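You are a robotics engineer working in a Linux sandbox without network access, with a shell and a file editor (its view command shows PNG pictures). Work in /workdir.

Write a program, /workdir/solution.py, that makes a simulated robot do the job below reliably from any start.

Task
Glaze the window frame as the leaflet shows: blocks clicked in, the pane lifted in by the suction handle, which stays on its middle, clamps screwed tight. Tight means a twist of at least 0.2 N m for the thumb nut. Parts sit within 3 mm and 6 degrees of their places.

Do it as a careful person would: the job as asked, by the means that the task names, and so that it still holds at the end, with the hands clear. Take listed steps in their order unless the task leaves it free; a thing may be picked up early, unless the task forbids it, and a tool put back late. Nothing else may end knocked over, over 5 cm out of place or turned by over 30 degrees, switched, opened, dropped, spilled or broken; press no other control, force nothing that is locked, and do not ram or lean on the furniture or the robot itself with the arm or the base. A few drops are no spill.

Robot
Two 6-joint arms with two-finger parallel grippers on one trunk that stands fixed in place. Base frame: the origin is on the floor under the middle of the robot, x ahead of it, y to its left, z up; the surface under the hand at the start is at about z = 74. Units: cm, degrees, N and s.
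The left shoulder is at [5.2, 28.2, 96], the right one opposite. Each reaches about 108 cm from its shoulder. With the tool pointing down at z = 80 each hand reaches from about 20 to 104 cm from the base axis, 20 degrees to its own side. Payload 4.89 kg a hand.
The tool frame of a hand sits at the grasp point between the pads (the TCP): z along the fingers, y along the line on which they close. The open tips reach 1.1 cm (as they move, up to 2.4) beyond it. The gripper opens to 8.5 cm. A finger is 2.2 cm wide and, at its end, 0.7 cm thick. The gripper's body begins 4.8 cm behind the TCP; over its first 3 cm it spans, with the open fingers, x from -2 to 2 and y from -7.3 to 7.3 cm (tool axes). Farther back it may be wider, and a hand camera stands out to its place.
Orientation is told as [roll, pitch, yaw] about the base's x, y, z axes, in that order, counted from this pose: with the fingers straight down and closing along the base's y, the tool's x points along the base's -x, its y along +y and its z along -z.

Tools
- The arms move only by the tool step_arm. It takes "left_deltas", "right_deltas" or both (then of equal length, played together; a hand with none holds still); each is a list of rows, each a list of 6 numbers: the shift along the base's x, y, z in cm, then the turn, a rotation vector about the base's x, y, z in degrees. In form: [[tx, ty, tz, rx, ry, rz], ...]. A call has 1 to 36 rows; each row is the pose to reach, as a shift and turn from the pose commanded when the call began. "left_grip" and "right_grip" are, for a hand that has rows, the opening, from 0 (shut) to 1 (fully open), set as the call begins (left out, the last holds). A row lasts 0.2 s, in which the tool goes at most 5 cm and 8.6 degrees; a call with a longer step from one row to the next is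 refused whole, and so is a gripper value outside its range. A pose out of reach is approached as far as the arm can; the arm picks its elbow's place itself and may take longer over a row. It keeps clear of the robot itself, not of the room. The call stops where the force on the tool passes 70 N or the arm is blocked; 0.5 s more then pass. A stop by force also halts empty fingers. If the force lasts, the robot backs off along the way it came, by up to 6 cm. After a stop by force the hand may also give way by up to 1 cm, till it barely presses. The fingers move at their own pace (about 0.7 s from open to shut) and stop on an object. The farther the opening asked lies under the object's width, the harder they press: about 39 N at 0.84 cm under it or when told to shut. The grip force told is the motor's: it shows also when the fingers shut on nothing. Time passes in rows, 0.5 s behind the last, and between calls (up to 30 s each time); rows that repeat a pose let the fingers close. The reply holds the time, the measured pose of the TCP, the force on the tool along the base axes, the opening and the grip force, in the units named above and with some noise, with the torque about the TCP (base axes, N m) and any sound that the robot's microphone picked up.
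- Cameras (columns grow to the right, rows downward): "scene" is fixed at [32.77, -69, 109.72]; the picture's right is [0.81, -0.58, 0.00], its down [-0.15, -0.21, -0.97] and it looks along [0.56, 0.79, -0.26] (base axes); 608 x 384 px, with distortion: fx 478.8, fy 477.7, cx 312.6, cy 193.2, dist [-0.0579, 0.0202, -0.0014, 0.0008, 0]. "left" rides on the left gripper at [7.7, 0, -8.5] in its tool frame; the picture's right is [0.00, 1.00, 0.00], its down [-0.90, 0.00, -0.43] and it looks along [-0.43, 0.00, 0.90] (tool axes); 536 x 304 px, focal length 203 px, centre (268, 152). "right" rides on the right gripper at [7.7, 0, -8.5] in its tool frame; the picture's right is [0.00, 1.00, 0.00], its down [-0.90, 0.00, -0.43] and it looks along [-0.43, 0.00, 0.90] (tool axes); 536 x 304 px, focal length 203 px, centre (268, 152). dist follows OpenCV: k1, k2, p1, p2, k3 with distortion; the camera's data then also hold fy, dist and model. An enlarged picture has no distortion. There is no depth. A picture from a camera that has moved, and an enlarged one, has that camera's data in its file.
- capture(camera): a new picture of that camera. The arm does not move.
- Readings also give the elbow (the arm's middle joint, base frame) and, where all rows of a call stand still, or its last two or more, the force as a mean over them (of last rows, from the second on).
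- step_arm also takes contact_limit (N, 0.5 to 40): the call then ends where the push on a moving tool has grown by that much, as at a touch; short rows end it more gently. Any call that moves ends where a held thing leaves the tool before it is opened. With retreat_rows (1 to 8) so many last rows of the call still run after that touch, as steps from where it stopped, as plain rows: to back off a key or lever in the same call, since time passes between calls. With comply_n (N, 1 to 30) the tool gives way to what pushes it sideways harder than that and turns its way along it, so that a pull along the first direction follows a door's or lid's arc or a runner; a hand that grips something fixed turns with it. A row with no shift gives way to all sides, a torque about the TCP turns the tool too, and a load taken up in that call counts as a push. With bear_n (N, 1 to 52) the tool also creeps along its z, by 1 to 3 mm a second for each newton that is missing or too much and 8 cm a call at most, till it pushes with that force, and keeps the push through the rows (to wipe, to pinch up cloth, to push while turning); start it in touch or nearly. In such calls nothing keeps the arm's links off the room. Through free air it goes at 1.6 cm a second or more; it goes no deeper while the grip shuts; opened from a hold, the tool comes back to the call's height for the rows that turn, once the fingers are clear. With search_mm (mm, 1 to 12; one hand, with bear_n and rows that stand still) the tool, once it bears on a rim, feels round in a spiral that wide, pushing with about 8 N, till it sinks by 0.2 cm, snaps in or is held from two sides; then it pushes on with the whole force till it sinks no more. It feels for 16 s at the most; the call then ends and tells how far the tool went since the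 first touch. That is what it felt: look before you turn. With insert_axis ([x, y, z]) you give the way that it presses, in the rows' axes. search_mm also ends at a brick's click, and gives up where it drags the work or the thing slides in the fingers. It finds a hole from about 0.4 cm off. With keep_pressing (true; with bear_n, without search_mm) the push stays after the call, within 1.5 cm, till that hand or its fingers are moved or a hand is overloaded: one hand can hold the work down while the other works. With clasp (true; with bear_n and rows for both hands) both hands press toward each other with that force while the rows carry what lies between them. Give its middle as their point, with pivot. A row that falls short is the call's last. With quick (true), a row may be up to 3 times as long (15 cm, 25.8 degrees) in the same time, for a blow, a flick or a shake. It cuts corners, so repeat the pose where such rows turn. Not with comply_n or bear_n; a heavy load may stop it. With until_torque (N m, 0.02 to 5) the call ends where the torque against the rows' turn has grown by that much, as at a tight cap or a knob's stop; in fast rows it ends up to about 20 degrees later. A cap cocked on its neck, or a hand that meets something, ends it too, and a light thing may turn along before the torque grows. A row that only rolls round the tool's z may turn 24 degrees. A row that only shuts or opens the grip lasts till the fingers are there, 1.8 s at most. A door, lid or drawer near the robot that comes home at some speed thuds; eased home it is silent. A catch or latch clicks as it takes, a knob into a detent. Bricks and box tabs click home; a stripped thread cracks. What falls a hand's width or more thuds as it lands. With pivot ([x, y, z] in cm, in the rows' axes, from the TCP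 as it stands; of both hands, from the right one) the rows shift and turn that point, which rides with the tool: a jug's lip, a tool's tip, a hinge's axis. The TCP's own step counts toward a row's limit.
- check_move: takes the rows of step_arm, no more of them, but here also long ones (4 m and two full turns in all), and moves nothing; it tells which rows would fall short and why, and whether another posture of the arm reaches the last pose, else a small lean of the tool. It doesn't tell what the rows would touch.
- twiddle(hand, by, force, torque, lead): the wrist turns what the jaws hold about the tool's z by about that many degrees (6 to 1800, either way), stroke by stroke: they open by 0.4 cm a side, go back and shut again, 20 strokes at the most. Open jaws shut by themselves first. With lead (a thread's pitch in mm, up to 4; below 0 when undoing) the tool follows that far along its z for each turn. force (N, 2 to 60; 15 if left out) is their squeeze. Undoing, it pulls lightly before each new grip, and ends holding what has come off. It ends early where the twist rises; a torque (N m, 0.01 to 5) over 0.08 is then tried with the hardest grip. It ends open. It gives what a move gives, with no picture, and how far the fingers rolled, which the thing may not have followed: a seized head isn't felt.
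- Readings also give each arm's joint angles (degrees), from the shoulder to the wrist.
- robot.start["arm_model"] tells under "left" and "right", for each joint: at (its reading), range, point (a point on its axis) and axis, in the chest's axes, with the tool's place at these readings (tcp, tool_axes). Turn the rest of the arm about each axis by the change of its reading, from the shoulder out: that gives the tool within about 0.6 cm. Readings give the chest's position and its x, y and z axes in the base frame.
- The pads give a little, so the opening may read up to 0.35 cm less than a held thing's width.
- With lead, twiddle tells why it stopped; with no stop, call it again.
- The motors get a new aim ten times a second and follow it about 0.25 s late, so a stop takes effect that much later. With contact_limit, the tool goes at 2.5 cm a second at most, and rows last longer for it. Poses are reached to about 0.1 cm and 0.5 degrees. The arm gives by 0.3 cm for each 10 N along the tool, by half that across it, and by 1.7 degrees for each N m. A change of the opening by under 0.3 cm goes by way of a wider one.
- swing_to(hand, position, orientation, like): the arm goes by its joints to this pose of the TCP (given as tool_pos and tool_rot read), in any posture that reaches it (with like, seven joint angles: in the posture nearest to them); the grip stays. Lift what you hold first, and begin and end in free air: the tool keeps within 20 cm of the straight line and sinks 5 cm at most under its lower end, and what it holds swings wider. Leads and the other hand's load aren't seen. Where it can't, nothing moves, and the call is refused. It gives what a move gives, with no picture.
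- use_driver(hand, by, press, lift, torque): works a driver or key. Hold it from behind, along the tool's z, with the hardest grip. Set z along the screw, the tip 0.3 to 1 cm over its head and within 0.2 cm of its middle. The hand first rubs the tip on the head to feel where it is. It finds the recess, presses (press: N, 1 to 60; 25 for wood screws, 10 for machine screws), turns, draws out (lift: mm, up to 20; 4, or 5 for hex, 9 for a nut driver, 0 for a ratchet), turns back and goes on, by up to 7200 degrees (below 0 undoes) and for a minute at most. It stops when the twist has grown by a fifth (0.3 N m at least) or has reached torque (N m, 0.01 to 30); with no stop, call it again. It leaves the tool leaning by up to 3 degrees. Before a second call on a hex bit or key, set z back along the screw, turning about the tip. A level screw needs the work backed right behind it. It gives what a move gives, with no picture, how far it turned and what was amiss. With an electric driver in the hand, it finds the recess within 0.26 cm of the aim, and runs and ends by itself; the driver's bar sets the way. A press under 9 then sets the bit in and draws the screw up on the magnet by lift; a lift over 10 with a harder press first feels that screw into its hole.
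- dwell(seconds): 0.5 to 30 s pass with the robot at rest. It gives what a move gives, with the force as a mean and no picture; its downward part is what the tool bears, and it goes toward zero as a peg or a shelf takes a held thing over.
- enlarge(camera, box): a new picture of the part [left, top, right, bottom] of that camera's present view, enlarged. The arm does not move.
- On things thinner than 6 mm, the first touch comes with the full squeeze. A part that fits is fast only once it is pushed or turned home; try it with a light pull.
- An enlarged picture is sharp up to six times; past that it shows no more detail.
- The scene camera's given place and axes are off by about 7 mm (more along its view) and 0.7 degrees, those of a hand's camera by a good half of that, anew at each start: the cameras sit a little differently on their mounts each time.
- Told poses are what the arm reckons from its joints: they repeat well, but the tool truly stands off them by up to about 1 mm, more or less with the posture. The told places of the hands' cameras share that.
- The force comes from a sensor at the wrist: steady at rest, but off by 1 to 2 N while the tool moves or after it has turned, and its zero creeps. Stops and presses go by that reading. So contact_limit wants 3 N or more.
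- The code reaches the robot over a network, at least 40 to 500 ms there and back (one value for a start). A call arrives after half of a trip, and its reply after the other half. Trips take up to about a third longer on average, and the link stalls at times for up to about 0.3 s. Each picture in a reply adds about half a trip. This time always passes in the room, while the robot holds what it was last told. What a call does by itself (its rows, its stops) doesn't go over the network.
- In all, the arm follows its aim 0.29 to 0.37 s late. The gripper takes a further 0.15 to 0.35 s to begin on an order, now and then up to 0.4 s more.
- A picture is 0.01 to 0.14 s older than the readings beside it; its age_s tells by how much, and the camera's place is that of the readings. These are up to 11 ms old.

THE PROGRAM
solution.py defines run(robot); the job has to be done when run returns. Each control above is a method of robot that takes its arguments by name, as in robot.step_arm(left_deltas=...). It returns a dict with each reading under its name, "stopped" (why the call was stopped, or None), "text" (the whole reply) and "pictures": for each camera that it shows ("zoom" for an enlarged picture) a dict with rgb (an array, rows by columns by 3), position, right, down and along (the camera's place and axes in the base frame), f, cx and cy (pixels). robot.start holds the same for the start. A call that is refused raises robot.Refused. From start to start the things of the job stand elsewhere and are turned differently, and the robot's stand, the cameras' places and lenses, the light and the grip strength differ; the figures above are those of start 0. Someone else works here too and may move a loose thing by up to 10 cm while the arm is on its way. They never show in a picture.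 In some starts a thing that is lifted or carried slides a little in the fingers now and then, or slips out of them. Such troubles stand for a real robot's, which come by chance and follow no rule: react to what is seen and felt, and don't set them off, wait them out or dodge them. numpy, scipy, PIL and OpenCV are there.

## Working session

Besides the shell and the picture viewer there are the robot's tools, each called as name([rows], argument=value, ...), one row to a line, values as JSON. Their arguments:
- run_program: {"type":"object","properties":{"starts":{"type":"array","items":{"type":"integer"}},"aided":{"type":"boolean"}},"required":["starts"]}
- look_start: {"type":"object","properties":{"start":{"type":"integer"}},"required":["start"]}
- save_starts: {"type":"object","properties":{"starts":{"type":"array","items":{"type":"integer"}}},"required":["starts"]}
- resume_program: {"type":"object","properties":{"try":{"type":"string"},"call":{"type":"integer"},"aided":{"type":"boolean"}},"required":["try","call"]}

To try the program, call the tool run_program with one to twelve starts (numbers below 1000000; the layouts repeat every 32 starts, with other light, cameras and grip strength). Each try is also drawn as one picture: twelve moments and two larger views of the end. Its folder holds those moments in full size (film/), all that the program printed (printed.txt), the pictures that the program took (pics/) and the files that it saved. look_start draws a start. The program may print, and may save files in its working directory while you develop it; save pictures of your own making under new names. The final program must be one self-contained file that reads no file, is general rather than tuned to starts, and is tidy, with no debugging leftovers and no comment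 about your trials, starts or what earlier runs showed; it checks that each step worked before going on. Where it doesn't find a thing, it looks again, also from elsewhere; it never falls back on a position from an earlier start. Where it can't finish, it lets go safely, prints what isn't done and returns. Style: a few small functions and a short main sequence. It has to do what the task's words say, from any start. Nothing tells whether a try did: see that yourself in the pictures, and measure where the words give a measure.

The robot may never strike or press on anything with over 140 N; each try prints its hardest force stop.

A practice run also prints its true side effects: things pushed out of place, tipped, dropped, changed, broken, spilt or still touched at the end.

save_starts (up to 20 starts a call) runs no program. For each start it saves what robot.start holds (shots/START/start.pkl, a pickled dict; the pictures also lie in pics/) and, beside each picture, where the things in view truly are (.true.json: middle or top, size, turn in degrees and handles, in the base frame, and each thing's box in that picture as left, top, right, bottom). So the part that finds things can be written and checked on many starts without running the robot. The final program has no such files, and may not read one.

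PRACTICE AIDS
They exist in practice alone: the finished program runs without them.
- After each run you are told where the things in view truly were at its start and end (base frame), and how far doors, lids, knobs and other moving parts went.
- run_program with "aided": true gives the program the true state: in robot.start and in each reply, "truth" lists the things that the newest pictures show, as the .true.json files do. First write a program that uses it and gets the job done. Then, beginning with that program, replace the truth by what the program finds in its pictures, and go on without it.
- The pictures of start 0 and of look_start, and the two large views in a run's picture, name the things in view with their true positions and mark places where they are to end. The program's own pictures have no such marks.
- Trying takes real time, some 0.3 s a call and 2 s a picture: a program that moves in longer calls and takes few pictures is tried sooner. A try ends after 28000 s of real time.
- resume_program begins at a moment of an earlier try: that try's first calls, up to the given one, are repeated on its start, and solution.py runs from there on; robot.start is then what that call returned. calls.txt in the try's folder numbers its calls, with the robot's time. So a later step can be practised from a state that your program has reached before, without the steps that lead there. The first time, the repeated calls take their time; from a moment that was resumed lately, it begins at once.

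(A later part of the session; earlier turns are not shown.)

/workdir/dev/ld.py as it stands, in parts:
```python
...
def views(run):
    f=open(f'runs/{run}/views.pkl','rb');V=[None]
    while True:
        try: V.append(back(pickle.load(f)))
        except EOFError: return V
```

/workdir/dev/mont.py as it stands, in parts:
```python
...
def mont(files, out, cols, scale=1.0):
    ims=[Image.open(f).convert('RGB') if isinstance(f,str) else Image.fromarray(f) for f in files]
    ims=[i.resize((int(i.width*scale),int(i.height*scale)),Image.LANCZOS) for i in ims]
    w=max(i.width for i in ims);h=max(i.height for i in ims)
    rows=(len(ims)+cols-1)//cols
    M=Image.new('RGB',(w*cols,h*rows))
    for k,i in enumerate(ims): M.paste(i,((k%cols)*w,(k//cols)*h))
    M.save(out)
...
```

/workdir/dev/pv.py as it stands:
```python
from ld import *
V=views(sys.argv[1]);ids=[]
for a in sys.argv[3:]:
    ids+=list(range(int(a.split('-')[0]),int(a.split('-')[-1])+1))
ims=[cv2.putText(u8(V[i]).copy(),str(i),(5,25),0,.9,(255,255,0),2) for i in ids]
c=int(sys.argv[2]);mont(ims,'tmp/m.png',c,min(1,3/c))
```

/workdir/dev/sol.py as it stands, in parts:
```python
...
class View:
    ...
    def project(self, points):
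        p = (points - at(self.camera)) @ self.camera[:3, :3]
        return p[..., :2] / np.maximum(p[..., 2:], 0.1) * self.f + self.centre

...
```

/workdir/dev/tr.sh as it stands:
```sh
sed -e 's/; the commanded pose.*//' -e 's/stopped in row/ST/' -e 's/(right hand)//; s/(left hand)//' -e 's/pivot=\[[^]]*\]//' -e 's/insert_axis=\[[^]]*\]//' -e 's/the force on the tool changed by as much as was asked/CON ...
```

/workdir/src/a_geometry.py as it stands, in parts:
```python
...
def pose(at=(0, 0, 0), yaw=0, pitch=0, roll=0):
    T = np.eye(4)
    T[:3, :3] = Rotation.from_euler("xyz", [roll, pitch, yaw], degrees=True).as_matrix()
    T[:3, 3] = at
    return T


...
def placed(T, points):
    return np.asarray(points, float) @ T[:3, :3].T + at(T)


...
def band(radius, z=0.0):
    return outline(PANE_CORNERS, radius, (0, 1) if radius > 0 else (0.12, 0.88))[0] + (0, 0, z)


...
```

```bash
cd /workdir && sh dev/tr.sh 014_start5 | awk '/PLAN/{n++} n==2' | cut -c1-180 | tail -16; echo; grep -h "heard" runs/014_*/trace.txt | sed 's/.*\(n=[0-9]*\|bear_n\).*heard: \([a-z, ]*\).*/\1 \2/' | sort | uniq -c; grep -h "\] insert" -B1 runs/014_*/trace.txt | grep -A1 "bear_n=14" | sed -e 's/.*F \(\[[^]]*\]\).*first touch\(: \[[^]]*\]\)/\1\2/' -e 's/stopped in row.*hand)//' -e 's/; the comm.*//' | grep -v '^--' | paste - - | cut -c1-200
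```

```text
[115s c63 p31]   . l [69.92,-13.92,77.38] [0.1,-5.1,-38.9] F [0.1,0.3,0.0] T [-0.04,0.03,0.01] w 2.21 39.7 n=1 left_grip=0.0 
[115s c63 p31]   res [ 0.01 -0.02 -0.04  0.01 -0.14  0.22]
[120s c64 p31]   . l [91.08,7.06,82.43] [0.1,-5.2,0.1] F [-0.9,-2.1,-2.0] T [0.28,-0.18,0.0] w 2.21 39.6 n=18 
[120s c64 p31]   res [ 0.    0.01  0.01  0.1  -0.2   0.08]
[120s c65 p32] load [-0.    0.01  0.01  0.08 -0.42 -0.13] 1.0
[120s c65 p32]   TRUTH load setting block est-true [-0.01 -0.03  0.06] dyaw -0.01 tilt est/true 0.65 0 [91.2,7.1,79.8]
[121s c66 p32]   . l [91.15,7.02,81.6] [-0.4,-4.5,0.2] F [-1.2,-2.5,-1.1] T [0.33,-0.23,0.01] w 2.21 39.6 n=2 
[121s c66 p32]   res [ 0.04 -0.02 -0.01 -0.31  0.08  0.02]
[124s c67 p32]   . l [91.12,7.01,80.49] [-0.1,-4.7,0.3] F [-1.0,-2.5,-0.4] T [0.36,-0.16,0.06] w 2.21 39.8 bear_n=14 search_mm=4  n=3 went: [-0.02,0.01,-0.07] | heard: snap | ST 3 
[124s c67 p32] insert [ 0.02 -0.03 -0.02 -0.01 -0.12  0.14]
[125s c68 p32]   . l [91.11,7.01,80.48] [-0.1,-4.7,0.2] F [-0.8,-2.4,-1.5] T [0.3,-0.14,0.01] w 3.26 0.0 n=1 left_grip=0.39 heard: pop
[125s c68 p32]   res [-0.01  0.   -0.01 -0.   -0.   -0.1 ]
[127s c69 p32]   . l [91.13,7.03,83.88] [-0.1,-4.7,0.2] F [-0.8,-2.3,-2.6] T [0.32,-0.17,-0.01] w 3.26 0.1 n=2 
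[127s c69 p32]   res [ 0.02  0.02 -0.1   0.   -0.   -0.  ]
[127s c70 p33] sits setting block [-0.01 -0.02  0.    0.    0.   -0.89] 0.67 free [-0.11 -0.01  0.13  0.39  0.15 -0.81]
[127s c70 p33]   TRUTH final setting block est-true [-0.01  0.05  0.03] dyaw 0.03 tilt est/true 0.0 0 [91.2,7.0,77.9]

      1 n=1 pop
      1 n=2 snap
     43 n=3 snap 
[0.2, -0.1, 1.7]: [0.0, -0.04, -0.07] | heard: snap | : it sank and bears again, or is held from two sides	[137s c85 p47] insert [-0.02 -0.02  0.03  0.25  0.2   0.04]
[-0.3, 0.2, 1.3]: [-0.05, -0.05, -0.59] | heard: snap | : it sank and bears again, or is held from two sides	[163s c97 p50] insert [-0.07 -0.03 -0.    0.09  0.07  0.08]
[0.6, 0.7, 1.1]: [0.0, 0.0, -0.07] | heard: snap | : it sank and bears again, or is held from two sides	[182s c108 p53] insert [-0.02 -0.03  0.02  0.14 -0.27  0.03]
[0.8, -1.2, 0.6]: [-0.03, -0.03, -0.08] | heard: snap | : it sank and bears again, or is held from two sides	[201s c119 p56] insert [ 0.02 -0.03  0.03 -0.1  -0.04  0.05]
[-0.2, -0.6, 1.8]: [0.01, 0.04, -0.08] | heard: snap | : it sank and bears again, or is held from two sides	[96s c57 p29] insert [ 0.02 -0.01 -0.01  0.14 -0.02  0.26]
[1.9, -2.5, 0.2]: [0.0, -0.02, -0.1] | heard: snap | : it sank and bears again, or is held from two sides	[146s c93 p49] insert [-0.04 -0.09 -0.   -0.11  0.25 -0.1 ]
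[-0.6, 1.4, 1.7]: [-0.06, -0.01, -0.61] | heard: snap | : it sank and bears again, or is held from two sides	[164s c104 p52] insert [ 0.01 -0.    0.    0.06  0.34 -0.34]
[0.6, 0.0, 1.1]: [0.01, 0.01, -0.09] | heard: snap | : it sank and bears again, or is held from two sides	[181s c115 p55] insert [-0.03  0.02  0.02  0.3   0.42 -0.2 ]
[1.3, -0.5, 1.3]: [0.01, 0.01, -0.07] | heard: snap | : it sank and bears again, or is held from two sides	[102s c59 p30] insert [ 0.03  0.01 -0.01  0.16 -0.17  0.07]
[-0.6, 0.8, 0.9]: [-0.02, 0.0, -0.08] | heard: snap | : it sank and bears again, or is held from two sides	[121s c70 p33] insert [-0.02 -0.01 -0.02 -0.34  0.07 -0.21]
[-1.3, 1.1, 1.2]: [-0.02, -0.01, -0.53] | heard: snap | : it sank and bears again, or is held from two sides	[139s c81 p36] insert [-0.   -0.    0.03  0.2   0.48  0.07]
[-1.4, 1.8, 1.4]: [0.03, -0.02, -0.08] | heard: snap | : it sank and bears again, or is held from two sides	[159s c92 p39] insert [ 0.   -0.01 -0.   -0.07  0.2   0.08]
[1.0, 0.7, 2.6]: [-0.02, 0.04, -0.08] | heard: snap | : it sank and bears again, or is held from two sides	[90s c56 p29] insert [-0.01 -0.03  0.03 -0.16 -0.08  0.22]
[4.2, 2.1, 2.3]: [0.0, -0.03, -0.07] | heard: snap | : it sank and bears again, or is held from two sides	[114s c68 p32] insert [-0.03 -0.03  0.    0.2  -0.07 -0.46]
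[0.6, -0.2, 0.9]: [-0.03, -0.03, -0.08] | heard: snap | : it sank and bears again, or is held from two sides	[132s c79 p35] insert [ 0.   -0.01  0.    0.02 -0.08 -0.22]
[-6.8, -3.5, -0.6]: [0.03, -0.01, -0.07] | heard: snap | : it sank and bears again, or is held from two sides	[149s c90 p38] insert [-0.03 -0.03 -0.02 -0.01  0.04  0.24]
[-1.1, -0.8, 0.7]: [0.06, 0.08, -0.63] | heard: snap | : it sank and bears again, or is held from two sides	[124s c62 p31] insert [ 0.03  0.05 -0.04  0.39 -0.62 -0.34]
[0.7, -0.1, 1.1]: [0.02, 0.03, -0.08] | heard: snap | : it sank and bears again, or is held from two sides	[152s c74 p34] insert [ 0.08  0.01  0.02 -0.04 -0.32  0.01]
[-0.2, 0.1, 0.6]: [0.0, 0.0, -0.08] | heard: snap | : it sank and bears again, or is held from two sides	[172s c85 p37] insert [-0.02  0.01  0.1  -0.16  0.2   0.12]
[-1.6, 0.2, 1.6]: [0.0, 0.04, -0.1] | heard: snap | : it sank and bears again, or is held from two sides	[193s c96 p40] insert [-0.04 -0.02  0.03 -0.17  0.25 -0.39]
[-0.3, -1.2, 3.2]: [0.06, -0.01, -0.61] | heard: snap | : it sank and bears again, or is held from two sides	[112s c57 p29] insert [ 0.11 -0.07 -0.02 -0.3  -0.78 -0.17]
[-1.8, -1.8, 1.2]: [0.01, -0.02, -0.08] | heard: snap | : it sank and bears again, or is held from two sides	[132s c68 p32] insert [ 0.05 -0.08  0.01  0.2  -0.1  -0.24]
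[1.6, 1.6, 1.9]: [0.02, 0.0, -0.08] | heard: snap | : it sank and bears again, or is held from two sides	[154s c79 p35] insert [ 0.06  0.01  0.03  0.12  0.   -0.37]
[1.7, 1.9, 1.9]: [0.01, -0.01, -0.07] | heard: snap | : it sank and bears again, or is held from two sides	[174s c90 p38] insert [ 0.02  0.   -0.    0.11  0.34 -0.14]
[-1.4, -5.5, -1.9]: [0.01, -0.04, -0.08] | heard: snap | : it sank and bears again, or is held from two sides	[103s c56 p29] insert [-0.03 -0.04  0.03  0.53 -0.19  0.12]
[-1.0, -2.5, -0.4]: [-0.02, 0.01, -0.07] | heard: snap | : it sank and bears again, or is held from two sides	[124s c67 p32] insert [ 0.02 -0.03 -0.02 -0.01 -0.12  0.14]
[-1.7, -5.0, -2.2]: [0.02, -0.01, -0.08] | heard: snap | : it sank and bears again, or is held from two sides	[254s c128 p59] insert [ 0.02 -0.03 -0.02  0.09 -0.17 -0.16]
[-0.7, -0.5, 0.8]: [0.01, -0.01, -0.08] | heard: snap | : it sank and bears again, or is held from two sides	[103s c57 p29] insert [ 0.02 -0.02 -0.08 -0.22 -0.45  0.1 ]
[0.5, -1.9, -1.0]: [-0.04, -0.02, -0.09] | heard: snap | : it sank and bears again, or is held from two sides	[122s c68 p32] insert [-0.06 -0.03  0.04  0.3   0.02  0.08]
[-0.5, -1.8, 0.0]: [-0.02, 0.02, -0.08] | heard: snap | : it sank and bears again, or is held from two sides	[142s c79 p35] insert [ 0.02  0.01  0.06  0.1  -0.15  0.14]
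[-0.8, 1.0, 1.5]: [0.04, 0.03, -0.09] | heard: snap | : it sank and bears again, or is held from two sides	[161s c90 p38] insert [-0.02 -0.01  0.02  0.05  0.22  0.03]
[0.1, 0.4, 1.5]: [0.02, -0.02, -0.07] | heard: snap | : it sank and bears again, or is held from two sides	[102s c60 p30] insert [ 0.   -0.04  0.04 -0.24 -0.11  0.2 ]
[-0.3, -0.1, 1.8]: [-0.02, -0.01, -0.08] | heard: snap | : it sank and bears again, or is held from two sides	[121s c71 p33] insert [-0.02 -0.05 -0.03 -0.02  0.24  0.18]
[0.6, -0.6, -0.2]: [-0.01, -0.01, -0.08] | heard: snap | : it sank and bears again, or is held from two sides	[146s c83 p36] insert [ 0.02 -0.03 -0.   -0.31 -0.5  -0.67]
[0.1, -0.2, 0.0]: [0.02, 0.02, -0.08] | heard: snap | : it sank and bears again, or is held from two sides	[163s c94 p39] insert [-0.01  0.01  0.03 -0.11  0.02 -0.17]
[0.3, 0.6, 0.4]: [0.02, -0.02, -0.08] | heard: snap | : it sank and bears again, or is held from two sides	[110s c57 p29] insert [ 0.09 -0.04 -0.05  0.36 -0.32  0.01]
[1.4, 0.9, 2.7]: [-0.03, 0.0, -0.09] | heard: snap | : it sank and bears again, or is held from two sides	[130s c68 p32] insert [ 0.04 -0.05 -0.01 -0.48 -0.03  0.18]
[-0.2, 0.1, 3.9]: [0.02, -0.02, -0.08] | heard: snap | : it sank and bears again, or is held from two sides	[152s c79 p35] insert [ 0.08  0.   -0.02 -0.06  0.05  0.02]
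[0.2, -0.6, 0.3]: [0.02, -0.02, -0.08] | heard: snap | : it sank and bears again, or is held from two sides	[172s c90 p38] insert [ 0.07 -0.08 -0.03 -0.43 -0.14  0.29]
[0.3, 0.1, 2.2]: [0.02, 0.02, -0.07] | heard: snap | : it sank and bears again, or is held from two sides	[96s c56 p29] insert [ 0.   -0.01  0.08 -0.07  0.05 -0.23]
[0.5, 0.0, 1.0]: [-0.04, -0.01, -0.08] | heard: snap | : it sank and bears again, or is held from two sides	[123s c68 p32] insert [-0.01 -0.02  0.02  0.25 -0.13  0.05]
[-1.6, -1.5, -1.9]: [-0.02, -0.01, -0.07] | heard: snap | : it sank and bears again, or is held from two sides	[143s c79 p35] insert [ 0.   -0.   -0.02 -0.07  0.05  0.02]
[-0.4, 0.0, 1.6]: [0.01, 0.03, -0.09] | heard: snap | : it sank and bears again, or is held from two sides	[192s c113 p53] insert [ 0.05 -0.02  0.02 -0.13  0.12 -0.07]
```

```bash
cd /workdir && sh dev/tr.sh 014_start2 | awk '/PLAN thumb/{n++} n==1' > tmp/t.txt; head -28 tmp/t.txt | cut -c1-170; echo ...; grep -v " res " tmp/t.txt | tail -52 | head -40 | cut -c1-170
```

```text
[387s c180 p61] PLAN thumb nut left [ 67.87 -15.22  74.03] [-38.6 -20.    0. ] [95.22  5.67 80.33] [ 24.91 -20.     0.  ] True
[399s c181 p61]   . l [67.56,-14.97,80.59] [-0.4,-20.0,-38.6] F [-2.1,-2.8,-0.1] T [0.38,-0.32,0.21] w 4.1 0.1 n=9 left_grip=0.48 
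[399s c181 p61]   res [ 0.03 -0.02 -0.   -0.29  0.23 -0.14]
[399s c182 p62] hover [ 0.02  0.03  0.    0.    0.   -1.1 ] 0.93
[399s c182 p62]   TRUTH hover thumb nut est-true [-0.01  0.11  0.03] dyaw 0.3 tilt est/true 0.0 0 [67.9,-15.3,74.8]
[402s c183 p62]   . l [67.54,-14.91,77.03] [0.1,-19.8,-38.8] F [-0.2,0.5,0.4] T [-0.05,-0.02,-0.02] w 4.1 0.0 contact_limit=8 n=3 
[402s c183 p62]   res [-0.01  0.01 -0.06  0.2   0.1  -0.07]
[404s c184 p62]   . l [67.53,-14.89,77.1] [0.3,-20.3,-38.8] F [0.1,0.2,0.8] T [-0.05,0.02,-0.03] w 2.56 24.0 n=1 left_grip=0.0 
[404s c184 p62]   res [-0.02  0.03  0.01  0.03 -0.41  0.  ]
[409s c185 p62]   . l [94.81,5.54,85.44] [0.6,-20.2,24.7] F [4.2,3.3,0.5] T [-0.53,0.63,-0.14] w 2.56 23.8 n=23 
[409s c185 p62]   res [-0.01  0.06 -0.05  0.6   0.05 -0.  ]
[409s c186 p63] load [ 0.07  0.06 -0.05 -0.01 -0.14  0.01] 0.88
[409s c186 p63]   TRUTH load thumb nut est-true [-0.05  0.04  0.06] dyaw -0.09 tilt est/true 0.65 0 [95.3,5.8,83.1]
[411s c187 p63]   . l [94.75,5.41,84.78] [-0.1,-19.6,24.9] F [3.4,3.6,0.5] T [-0.57,0.52,-0.16] w 2.56 24.0 n=2 
[411s c187 p63]   res [-0.03  0.02  0.07 -0.21  0.19 -0.04]
[429s c188 p63]   . l [94.69,5.44,83.83] [-0.1,-20.9,23.4] F [22.1,3.0,5.1] T [-0.47,0.28,-0.21] w 2.56 23.7 bear_n=6 search_mm=4  n=3 went: [-0.07,0.0,-0.21]
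[429s c188 p63]   res [-0.09  0.05 -0.88  0.33 -0.99 -1.54]
[429s c188 p63] insert [-0.03  0.05  0.43  0.33 -0.99 -1.54]
[433s c189 p63]   . l [94.94,6.18,83.8] [1.3,-19.1,-71.2] F [14.4,-4.3,0.5] T [0.61,-1.12,0.57] w 2.56 23.6 ut=0.24 n=13 
[433s c189 p63]   res [-0.02 -0.01 -0.19  1.11 -0.9   0.33]
[435s c190 p63]   . l [94.95,6.18,83.8] [1.4,-19.1,-71.2] F [-5.8,-4.7,0.1] T [0.75,-0.86,0.43] w 3.67 0.1 n=1 left_grip=0.43 
[435s c190 p63]   res [-0.01 -0.01 -0.19  1.14 -0.99  0.37]
[437s c191 p63]   . l [94.21,5.26,83.56] [0.4,-18.7,24.7] F [-0.3,0.4,0.3] T [-0.05,-0.01,-0.03] w 3.67 0.1 n=8 
[437s c191 p63]   res [-0.54 -0.18 -0.43 -0.16  1.21 -0.07]
[439s c192 p63]   . l [94.22,5.21,83.56] [0.3,-18.6,24.6] F [1.1,-2.1,0.2] T [-0.07,-0.01,-0.04] w 2.56 23.9 n=1 left_grip=0.0 
[439s c192 p63]   res [-0.53 -0.23 -0.43 -0.28  1.26 -0.2 ]
[442s c193 p63]   . l [94.22,6.1,83.54] [0.3,-18.7,-24.2] F [-2.1,-2.4,0.3] T [0.41,-0.47,0.23] w 2.56 23.8 ut=0.24 n=13 ST 8 : the torque grew by the amount asked
[443s c194 p63]   . l [94.22,6.09,83.54] [0.3,-18.7,-23.9] F [-3.1,-3.4,-0.1] T [0.51,-0.48,0.26] w 3.67 0.1 n=1 left_grip=0.43 
...
[609s c277 p63]   . l [94.73,5.93,83.72] [0.0,-20.1,-31.2] F [-3.8,-3.4,0.3] T [0.5,-0.58,0.27] w 2.63 23.7 ut=0.24 n=13 ST 9 : the torque grew by the amount asked
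[611s c278 p63]   . l [94.73,5.92,83.71] [0.0,-20.1,-31.0] F [-4.0,-3.3,-0.4] T [0.47,-0.59,0.29] w 3.64 0.0 n=1 left_grip=0.43 
[613s c279 p63]   . l [94.77,5.45,83.7] [0.1,-19.8,25.3] F [-0.3,0.0,-0.2] T [0.01,-0.04,-0.03] w 3.64 0.1 n=5 
[615s c280 p63]   . l [94.77,5.45,83.66] [0.1,-19.8,25.3] F [-0.5,-0.5,0.0] T [0.01,-0.08,-0.01] w 2.59 23.7 n=1 left_grip=0.0 
[617s c281 p63]   . l [94.78,5.86,83.65] [0.2,-20.0,-25.0] F [-2.7,-2.1,0.1] T [0.45,-0.5,0.24] w 2.59 23.3 ut=0.24 n=13 ST 8 : the torque grew by the amount asked
[619s c282 p63]   . l [94.78,5.86,83.65] [0.2,-20.0,-24.7] F [-3.3,-2.9,0.0] T [0.46,-0.48,0.26] w 3.71 0.0 n=1 left_grip=0.43 
[621s c283 p63]   . l [94.68,5.48,83.64] [0.0,-19.9,25.2] F [0.2,-0.3,0.6] T [0.04,0.05,0.02] w 3.71 0.0 n=5 
[622s c284 p63]   . l [94.69,5.43,83.64] [-0.1,-19.8,25.3] F [0.3,-0.9,0.6] T [-0.02,0.04,0.03] w 2.56 24.0 n=1 left_grip=0.0 
[625s c285 p63]   . l [94.72,5.97,83.61] [-0.1,-19.9,-31.3] F [-3.5,-2.5,-0.6] T [0.43,-0.58,0.25] w 2.56 23.9 ut=0.24 n=13 ST 9 : the torque grew by the amount asked
[627s c286 p63]   . l [94.71,5.96,83.61] [-0.1,-19.9,-31.0] F [-3.6,-2.4,-0.7] T [0.37,-0.57,0.25] w 3.67 0.0 n=1 left_grip=0.43 
[629s c287 p63]   . l [94.77,5.42,83.68] [-0.1,-19.9,25.3] F [-0.2,0.3,-0.4] T [-0.04,-0.03,-0.03] w 3.67 0.1 n=5 
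[630s c288 p63]   . l [94.76,5.44,83.68] [0.0,-19.9,25.4] F [0.1,1.5,-0.3] T [0.06,0.04,0.02] w 2.59 24.0 n=1 left_grip=0.0 
[633s c289 p63]   . l [94.8,5.9,83.66] [0.2,-20.1,-32.7] F [-2.5,-3.2,0.7] T [0.37,-0.44,0.26] w 2.56 23.5 ut=0.24 n=13 ST 9 : the torque grew by the amount asked
[635s c290 p63]   . l [94.8,5.9,83.66] [0.1,-20.1,-32.5] F [-3.9,-3.1,-0.1] T [0.49,-0.59,0.29] w 3.67 0.2 n=1 left_grip=0.43 
[637s c291 p63]   . l [94.7,5.46,83.63] [0.0,-19.9,25.2] F [0.0,0.1,0.1] T [-0.02,-0.02,-0.01] w 3.67 0.0 n=5 
[638s c292 p63]   . l [94.7,5.42,83.65] [-0.3,-19.9,25.4] F [-0.3,-2.3,0.4] T [-0.15,-0.07,-0.01] w 2.59 23.6 n=1 left_grip=0.0 
[641s c293 p63]   . l [94.78,5.96,83.63] [-0.1,-20.3,-32.9] F [-3.2,-3.1,-0.3] T [0.47,-0.56,0.27] w 2.56 24.0 ut=0.24 n=13 ST 9 : the torque grew by the amount asked
[644s c294 p63]   . l [94.78,5.96,83.63] [-0.1,-20.3,-32.7] F [-3.4,-3.0,-0.2] T [0.46,-0.51,0.28] w 3.67 0.0 n=1 left_grip=0.43 
[646s c295 p63]   . l [94.7,5.43,83.63] [0.1,-19.9,25.0] F [0.1,0.1,0.0] T [-0.01,0.04,-0.02] w 3.67 0.0 n=5 
[647s c296 p63]   . l [94.71,5.4,83.65] [0.1,-19.9,25.0] F [0.3,-1.1,0.4] T [-0.12,0.03,-0.02] w 2.59 24.0 n=1 left_grip=0.0 
[650s c297 p63]   . l [94.73,5.95,83.62] [0.1,-20.0,-32.4] F [-3.7,-3.8,0.4] T [0.52,-0.51,0.27] w 2.59 23.2 ut=0.24 n=13 ST 9 : the torque grew by the amount asked
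[652s c298 p63]   . l [94.73,5.94,83.62] [0.2,-20.0,-32.3] F [-3.4,-3.7,-0.9] T [0.54,-0.55,0.31] w 3.71 0.0 n=1 left_grip=0.43 
[654s c299 p63]   . l [94.74,5.44,83.58] [0.1,-20.0,24.7] F [-0.1,0.0,0.0] T [0.01,-0.02,0.01] w 3.71 0.2 n=5 
[655s c300 p63]   . l [94.73,5.41,83.58] [0.1,-20.0,24.6] F [0.5,-0.6,0.5] T [-0.02,0.05,0.02] w 2.59 23.8 n=1 left_grip=0.0 
[658s c301 p63]   . l [94.77,5.91,83.58] [0.3,-19.9,-32.0] F [-2.7,-2.8,-0.8] T [0.44,-0.51,0.27] w 2.59 23.6 ut=0.24 n=13 ST 9 : the torque grew by the amount asked
[660s c302 p63]   . l [94.77,5.91,83.58] [0.3,-19.9,-32.0] F [-3.8,-2.9,-0.9] T [0.44,-0.58,0.27] w 3.71 0.0 n=1 left_grip=0.43 
[662s c303 p63]   . l [94.72,5.48,83.56] [-0.1,-19.8,24.9] F [-0.1,0.1,-0.4] T [-0.01,-0.03,-0.02] w 3.71 0.1 n=5 
[663s c304 p63]   . l [94.73,5.44,83.57] [-0.1,-19.8,24.9] F [0.4,-1.7,0.2] T [-0.01,-0.06,-0.01] w 2.59 24.1 n=1 left_grip=0.0 
[666s c305 p63]   . l [94.76,5.94,83.55] [0.0,-19.9,-32.8] F [-2.7,-2.9,-0.5] T [0.38,-0.39,0.27] w 2.59 23.8 ut=0.24 n=13 ST 9 : the torque grew by the amount asked
[668s c306 p63]   . l [94.76,5.94,83.55] [0.0,-19.9,-32.8] F [-3.4,-2.9,-0.4] T [0.43,-0.52,0.26] w 3.64 0.0 n=1 left_grip=0.43 
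[669s c307 p63]   . l [94.72,5.43,83.6] [0.1,-20.0,25.2] F [0.2,-0.1,0.2] T [0.02,0.04,-0.01] w 3.64 0.0 n=5 
[671s c308 p63]   . l [94.72,5.4,83.61] [0.1,-20.0,25.1] F [0.0,-0.4,-0.2] T [-0.04,-0.01,-0.02] w 2.63 24.0 n=1 left_grip=0.0 
[674s c309 p63]   . l [94.74,5.96,83.55] [0.2,-20.1,-31.7] F [-1.8,-2.3,-0.2] T [0.28,-0.48,0.27] w 2.63 23.3 ut=0.24 n=13 ST 9 : the torque grew by the amount asked
[675s c310 p63]   . l [94.74,5.96,83.55] [0.1,-20.1,-31.6] F [-3.5,-2.9,-0.2] T [0.44,-0.54,0.28] w 3.64 0.1 n=1 left_grip=0.43 
[677s c311 p63]   . l [94.75,5.42,83.6] [0.0,-19.8,25.1] F [-0.3,0.6,0.1] T [-0.08,-0.06,-0.04] w 3.64 0.1 n=5 
[679s c312 p63]   . l [94.73,5.45,83.56] [0.2,-19.8,25.1] F [-0.6,1.0,-0.1] T [0.04,-0.01,0.02] w 2.63 23.8 n=1 left_grip=0.0 
[682s c313 p63]   . l [94.76,5.92,83.58] [0.1,-19.9,-32.1] F [-3.4,-3.7,0.2] T [0.58,-0.62,0.28] w 2.63 23.7 ut=0.24 n=13 ST 9 : the torque grew by the amount asked
[683s c314 p63]   . l [94.76,5.92,83.58] [0.2,-19.8,-32.0] F [-4.1,-3.4,0.1] T [0.53,-0.59,0.32] w 3.64 0.0 n=1 left_grip=0.43 
[685s c315 p63]   . l [94.73,5.4,83.52] [0.2,-19.9,25.0] F [-0.2,0.4,-0.2] T [-0.05,-0.03,-0.03] w 3.64 0.1 n=5 
[687s c316 p63]   . l [94.72,5.4,83.49] [0.3,-19.9,24.9] F [-0.7,-0.2,-0.1] T [0.03,-0.09,0.0] w 2.63 23.8 n=1 left_grip=0.0 
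```

```bash
cd /workdir && sh dev/tr.sh 014_start4 | grep -v " res " | awk '/PLAN/{n++} n==2' | head -7 | cut -c1-190; sh dev/tr.sh 014_start7 | grep -E "PLAN|identify|hover" | tail -22 | head -10| cut -c1-190; grep -h "\] insert" -B2 runs/014_*/trace.txt | grep -A2 "bear_n=6" | grep -v " res " | sed -e 's/.*F \(\[[^]]*\]\).*first touch\(: \[[^]]*\]\)/\1\2/' -e 's/stopped in row.*hand).*/ST/' | grep -v '^--' | paste - - | cut -c1-130; python3 dev/pv.py 014_start4 3 38-46
```

```text
[196s c114 p63] PLAN setting block left [84.09  4.82 74.65] [-1.57  0.    0.  ] [86.14  5.6  77.15] [-0.01  0.    0.  ] True
[201s c115 p63]   . r [52.06,-50.08,102.04] [-0.1,0.0,0.1] F [-0.8,-0.4,0.0] T [0.06,-0.1,-0.01] w 0.0 21.0 n=16 
[207s c116 p63]   . l [84.07,4.79,81.43] [0.2,0.2,-1.2] F [-1.5,-1.7,-1.1] T [0.22,-0.23,-0.01] w 3.67 0.1 n=23 left_grip=0.43 
[207s c117 p64] hover [-0.02 -0.24  0.    0.    0.   -0.96] 0.98
[207s c117 p64]   TRUTH hover setting block est-true [ 0.07 -0.02 -0.15] dyaw -0.53 tilt est/true 0.0 0 [84.0,4.6,75.6]
[209s c118 p64]   . l [84.09,4.61,80.11] [-0.1,-0.2,-2.7] F [-0.6,1.6,1.3] T [-0.14,-0.06,0.0] w 3.73 0.4 contact_limit=8 n=3 ST 3 : CONTACT
[209s c118 p64] RETRY the fingers met something on their way to the setting block
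[1018s c407 p73]   TRUTH hover thumb nut est-true [-0.02 -0.01  0.05] dyaw 0.0 tilt est/true 90.0 90 [61.9,5.0,75.3]
[1029s c413 p73] PLAN thumb nut left [62.72  5.02 75.35] [-14.98   0.     0.  ] [62.72  5.02 75.35] [-14.98   0.     0.  ] False
[1036s c415 p74] hover [ 0.05 -0.07  0.    0.    0.   -0.85] 1.0
[1036s c415 p74]   TRUTH hover thumb nut est-true [-0.03  0.06  0.05] dyaw 0.0 tilt est/true 90.0 90 [62.0,4.9,75.3]
[1046s c421 p74] PLAN thumb nut left [62.72  5.02 75.35] [-14.98   0.     0.  ] [62.72  5.02 75.35] [-14.98   0.     0.  ] False
[1053s c423 p75] hover [ 0.06 -0.26  0.    0.    0.   -0.03] 0.99
[1053s c423 p75]   TRUTH hover thumb nut est-true [-0.01  0.06  0.05] dyaw 0.0 tilt est/true 90.0 90 [62.0,4.7,75.3]
[1064s c429 p75] PLAN thumb nut left [62.72  5.02 75.35] [-14.98   0.     0.  ] [62.72  5.02 75.35] [-14.98   0.     0.  ] False
[1071s c431 p76] hover [ 0.04 -0.27  0.    0.    0.   -1.59] 1.0
[1071s c431 p76]   TRUTH hover thumb nut est-true [-0.03 -0.03  0.05] dyaw 0.0 tilt est/true 90.0 90 [62.0,4.8,75.3]
[-0.6, -0.7, 1.4]: [-0.08, 0.08, -2.07] | ST	[468s c263 p118] insert [-0.04  0.06  0.17  0.12  0.44  0.33]
[1.3, -0.2, -1.0]: [-0.02, 0.0, 0.0] | ST	[492s c274 p121] insert [ 0.04  0.02  0.52 -0.02 -0.3   0.02]
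[0.3, 1.3, 0.1]: [0.02, 0.0, -0.03] | ST	[732s c371 p124] insert [ 0.06  0.08  0.51  0.15  0.2  -0.25]
[0.3, 3.6, 0.9]: [-0.01, -0.01, -0.01] | ST	[956s c463 p127] insert [-0.06  0.12  0.54  0.2  -0.14 -0.49]
[-0.5, 2.8, 1.8]: [-0.03, 0.0, 0.0] | ST	[1115s c511 p130] insert [-0.07  0.14  0.59 -0.11 -0.56 -0.89]
[2.0, -0.2, 1.4]: [-0.02, 0.0, -0.01] | ST	[356s c196 p77] insert [ 0.   -0.08  0.56 -0.01 -0.9   0.39]
[2.3, -1.7, 0.2]: [-0.04, 0.02, -0.15] | ST	[614s c321 p80] insert [ 0.04 -0.02  0.48 -0.17 -0.91 -1.25]
[1.3, -0.7, -0.2]: [-0.01, -0.01, -0.02] | ST	[802s c393 p83] insert [ 0.01  0.05  0.63  0.5  -0.27  0.53]
[0.7, -2.3, -1.4]: [-0.01, -0.01, -0.04] | ST	[958s c441 p86] insert [-0.01  0.05  0.59  0.28 -0.57  0.89]
[-0.4, 0.3, 0.8]: [-0.21, 0.01, -2.09] | ST	[291s c152 p55] insert [-0.25 -0.02  0.25 -0.03  0.31 -0.35]
[17.0, -8.2, -0.7]: [-0.05, -0.01, -0.15]	[379s c183 p62] insert [ 0.03  0.05  0.36  0.46 -0.53 -4.21]
[14.0, 8.1, 6.9]: [-0.03, -0.03, -0.19]	[636s c284 p65] insert [-0.03  0.04  0.42  0.42 -1.05  3.29]
[-2.5, -0.5, 9.2]: [-0.04, -0.02, -0.05]	[865s c372 p68] insert [-0.02 -0.01  0.48  0.2  -0.73  2.27]
[-4.0, 3.4, 3.0]: [0.0, -0.01, -0.04] | ST	[1032s c420 p71] insert [-0.04 -0.04  0.55 -0.16 -0.12  1.28]
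[12.9, -0.4, 5.7]: [-0.02, 0.01, -0.13]	[331s c171 p60] insert [ 0.07 -0.02  0.41 -0.57 -1.2   2.93]
[-1.9, -2.6, 2.2]: [-0.02, -0.03, -0.14]	[547s c256 p63] insert [-0.03 -0.    0.44  0.8  -0.46  1.9 ]
[-11.5, -6.6, -2.0]: [0.0, 0.0, 0.0] | ST	[743s c340 p66] insert [ 0.01  0.02  0.55 -0.06  0.02 -0.03]
[-11.9, -8.2, -1.9]: [-0.01, 0.0, 0.0] | ST	[892s c388 p69] insert [-0.04 -0.01  0.6  -0.    0.09  0.2 ]
[0.6, -0.1, 0.0]: [0.13, -0.03, -0.01] | ST	[303s c144 p53] insert [ 0.14  0.02  0.23 -0.13  0.42  0.06]
[-0.1, 0.0, 1.1]: [-0.07, -0.02, -2.06] | ST	[331s c156 p56] insert [-0.09 -0.05  0.17  0.03  0.54 -0.14]
[0.3, -0.5, 1.0]: [-0.07, -0.01, -2.04] | ST	[384s c177 p60] insert [-0.01 -0.08  0.14  0.21  0.26  0.06]
[22.1, 3.0, 5.1]: [-0.07, 0.0, -0.21]	[429s c188 p63] insert [-0.03  0.05  0.43  0.33 -0.99 -1.54]
[1.2, 0.2, 1.0]: [0.07, -0.05, 0.0] | ST	[262s c127 p48] insert [ 0.21 -0.08 -0.05  0.11 -0.05  0.17]
[0.6, 1.1, 0.6]: [-0.14, -0.08, 0.01] | ST	[380s c185 p74] insert [-0.14 -0.09  0.22  0.47  0.14 -0.09]
[1.2, 0.3, 0.4]: [-0.06, -0.05, 0.01] | ST	[427s c205 p78] insert [-0.06  0.01  0.24  0.07 -0.31 -0.01]
[-2.8, -2.9, 1.7]: [0.01, 0.0, 0.0] | ST	[459s c216 p81] insert [ 0.05 -0.    0.72  0.14 -0.08  0.02]
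[-2.4, -3.9, 1.6]: [0.01, -0.01, -0.01] | ST	[714s c320 p84] insert [ 0.03 -0.    0.62  0.09  0.21 -0.16]
[-2.9, -2.3, 0.7]: [-0.01, 0.0, 0.0] | ST	[950s c416 p87] insert [-0.02  0.1   0.59  0.04 -0.31 -0.45]
[-4.0, -3.5, 0.4]: [0.01, 0.0, 0.0] | ST	[1124s c468 p90] insert [ 0.04  0.04  0.58 -0.25  0.17  0.27]
[0.2, -0.8, 1.3]: [-0.09, 0.07, -2.06] | ST	[328s c169 p59] insert [-0.08  0.05  0.2  -0.17  0.54  0.11]
[-1.2, 1.0, 1.9]: [0.01, 0.0, 0.0] | ST	[354s c180 p62] insert [ 0.06  0.03  0.59 -0.25  0.    0.21]
[-2.0, 2.9, 1.5]: [0.01, 0.0, -0.05] | ST	[635s c308 p65] insert [ 0.04  0.03  0.58  0.01  0.17 -0.7 ]
[-0.7, 3.2, 3.4]: [-0.01, 0.0, -0.02] | ST	[892s c412 p68] insert [ 0.04  0.02  0.62  0.25 -0.39 -0.36]
[-1.1, 5.4, 2.7]: [-0.01, -0.01, 0.0] | ST	[1054s c464 p71] insert [ 0.03  0.    0.65  0.02 -0.35 -0.03]
[0.6, -0.3, 0.7]: [0.01, 0.09, 0.0] | ST	[284s c153 p55] insert [-0.04  0.05  0.22 -0.29  0.27  0.02]
[15.1, -4.6, 9.1]: [-0.04, 0.01, -0.04]	[360s c177 p61] insert [ 0.    0.01  0.49 -0.24 -0.85 -3.52]
[15.0, 8.5, 0.1]: [-0.02, -0.02, -0.14]	[582s c234 p64] insert [-0.02 -0.01  0.52  0.37  0.04 -2.56]
[-4.1, -0.4, 12.1]: [-0.02, 0.0, -0.05]	[830s c346 p67] insert [-0.03 -0.03  0.53 -0.18  0.07  2.4 ]
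[-21.5, -7.2, 2.3]: [-0.01, -0.01, -0.17]	[370s c170 p60] insert [-0.   -0.01  0.46  0.39  0.47 -3.05]
[2.0, -1.4, -5.2]: [-0.01, -0.01, 0.0] | ST	[615s c270 p63] insert [ 0.02 -0.01  0.65  0.12 -0.2   0.  ]
[2.3, -3.0, -7.2]: [-0.02, 0.0, 0.0] | ST	[851s c362 p66] insert [ 0.02  0.02  0.66  0.02 -0.53  0.27]
[-10.2, -12.6, -0.3]: [0.02, 0.01, -0.05]	[1033s c414 p69] insert [ 0.03 -0.02  0.59 -0.39  0.64 -2.13]
[-0.6, -0.1, 1.0]: [0.01, 0.0, -0.01] | ST	[386s c202 p76] insert [ 0.04 -0.01  0.53 -0.26 -0.09 -0.17]
[3.1, 2.3, 5.6]: [-0.01, -0.01, -0.03] | ST	[612s c295 p79] insert [ 0.02  0.03  0.62  0.12 -0.19 -0.35]
[6.1, 5.5, 9.2]: [-0.01, 0.0, -0.01] | ST	[824s c383 p82] insert [-0.    0.02  0.58  0.48 -0.39  0.13]
[5.6, 6.7, 9.0]: [-0.01, 0.0, -0.01] | ST	[992s c435 p85] insert [-0.01 -0.    0.52 -0.02 -0.32  1.54]
```

View /workdir/runs/014_start4/film.png

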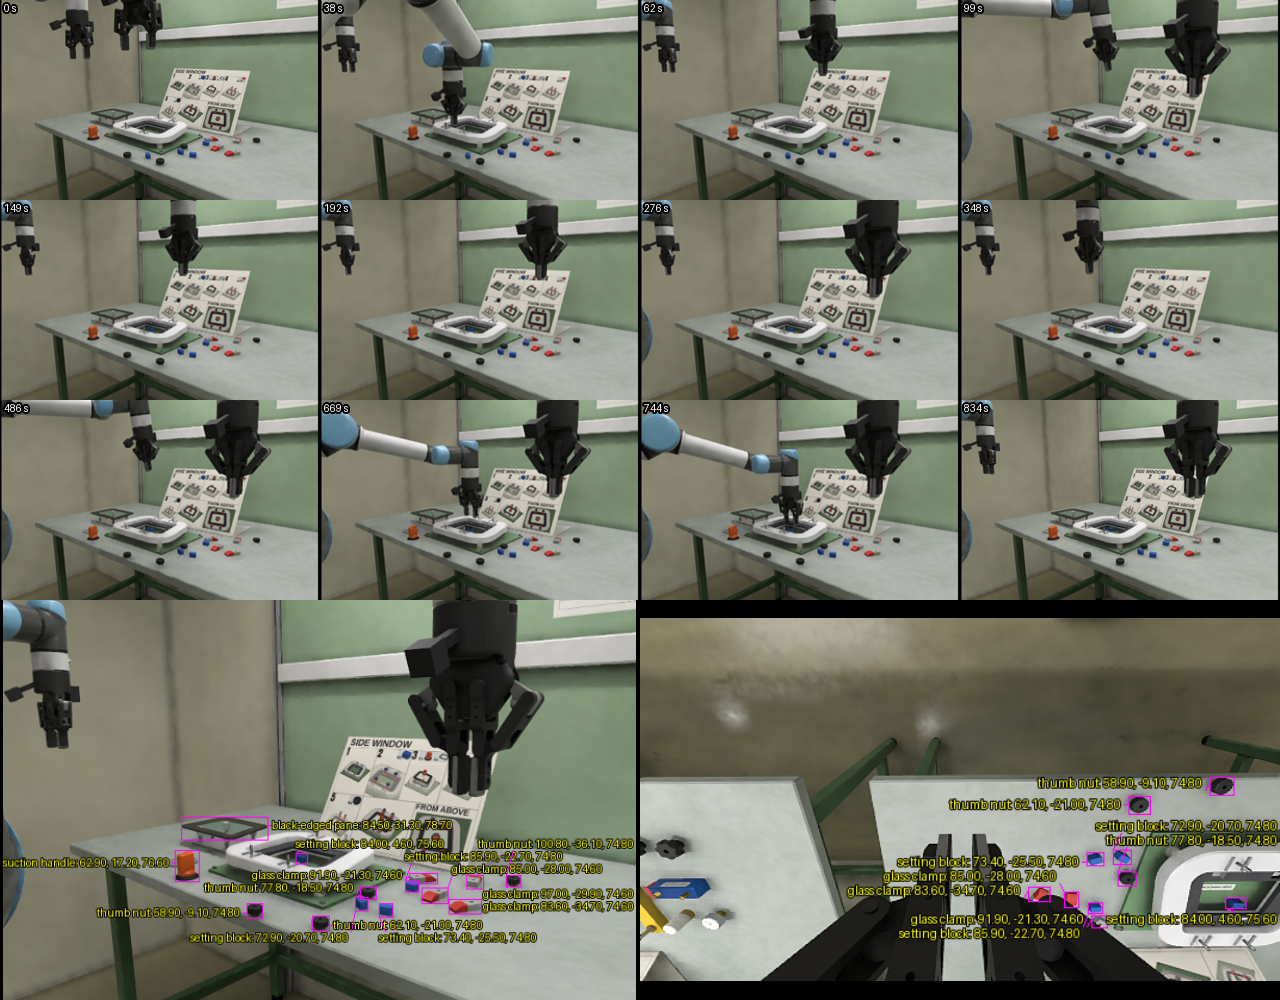

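```bash
cd /workdir && cat > dev/t20.py <<'EOF'
from ld import *
V=views('014_start4')
frame=pose((80.44,0.0,77.85))
ims=[]
for i in (64,2,4,5):
    v=V[i];im=(255*(v.rgb/255)**.6).astype(np.uint8).copy();im=cv2.resize(im,None,fx=1.5,fy=1.5,interpolation=cv2.INTER_CUBIC)
    for P in (band(-1.2,0),):
        cv2.polylines(im,[np.int32((v.project(placed(frame,P))+.5)*1.5*16)],True,(0,255,0),1,shift=4)
    ims.append(im)
mont(ims,'tmp/m.png',2,1)
EOF
python3 dev/t20.py; grep gauge runs/014_start4/trace.txt; cat dev/mont.py
```

```text
[28s c15 p6] gauge left [80.44  0.   77.85] [0.07 0.   0.  ] [-0.03 -0.15  0.49  0.33  0.1  -0.8 ] 0.8
[57s c28 p11] gauge right [80.51 -0.08 77.84] [-0.09  0.    0.  ] [-0.15 -0.45 -0.03  0.03  0.09  0.22] 0.82
import sys, numpy as np
from PIL import Image
def mont(files, out, cols, scale=1.0):
    ims=[Image.open(f).convert('RGB') if isinstance(f,str) else Image.fromarray(f) for f in files]
    ims=[i.resize((int(i.width*scale),int(i.height*scale)),Image.LANCZOS) for i in ims]
    w=max(i.width for i in ims);h=max(i.height for i in ims)
    rows=(len(ims)+cols-1)//cols
    M=Image.new('RGB',(w*cols,h*rows))
    for k,i in enumerate(ims): M.paste(i,((k%cols)*w,(k//cols)*h))
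    M.save(out)
if __name__=='__main__':
    mont(sys.argv[4:],sys.argv[1],int(sys.argv[2]),float(sys.argv[3]))
```

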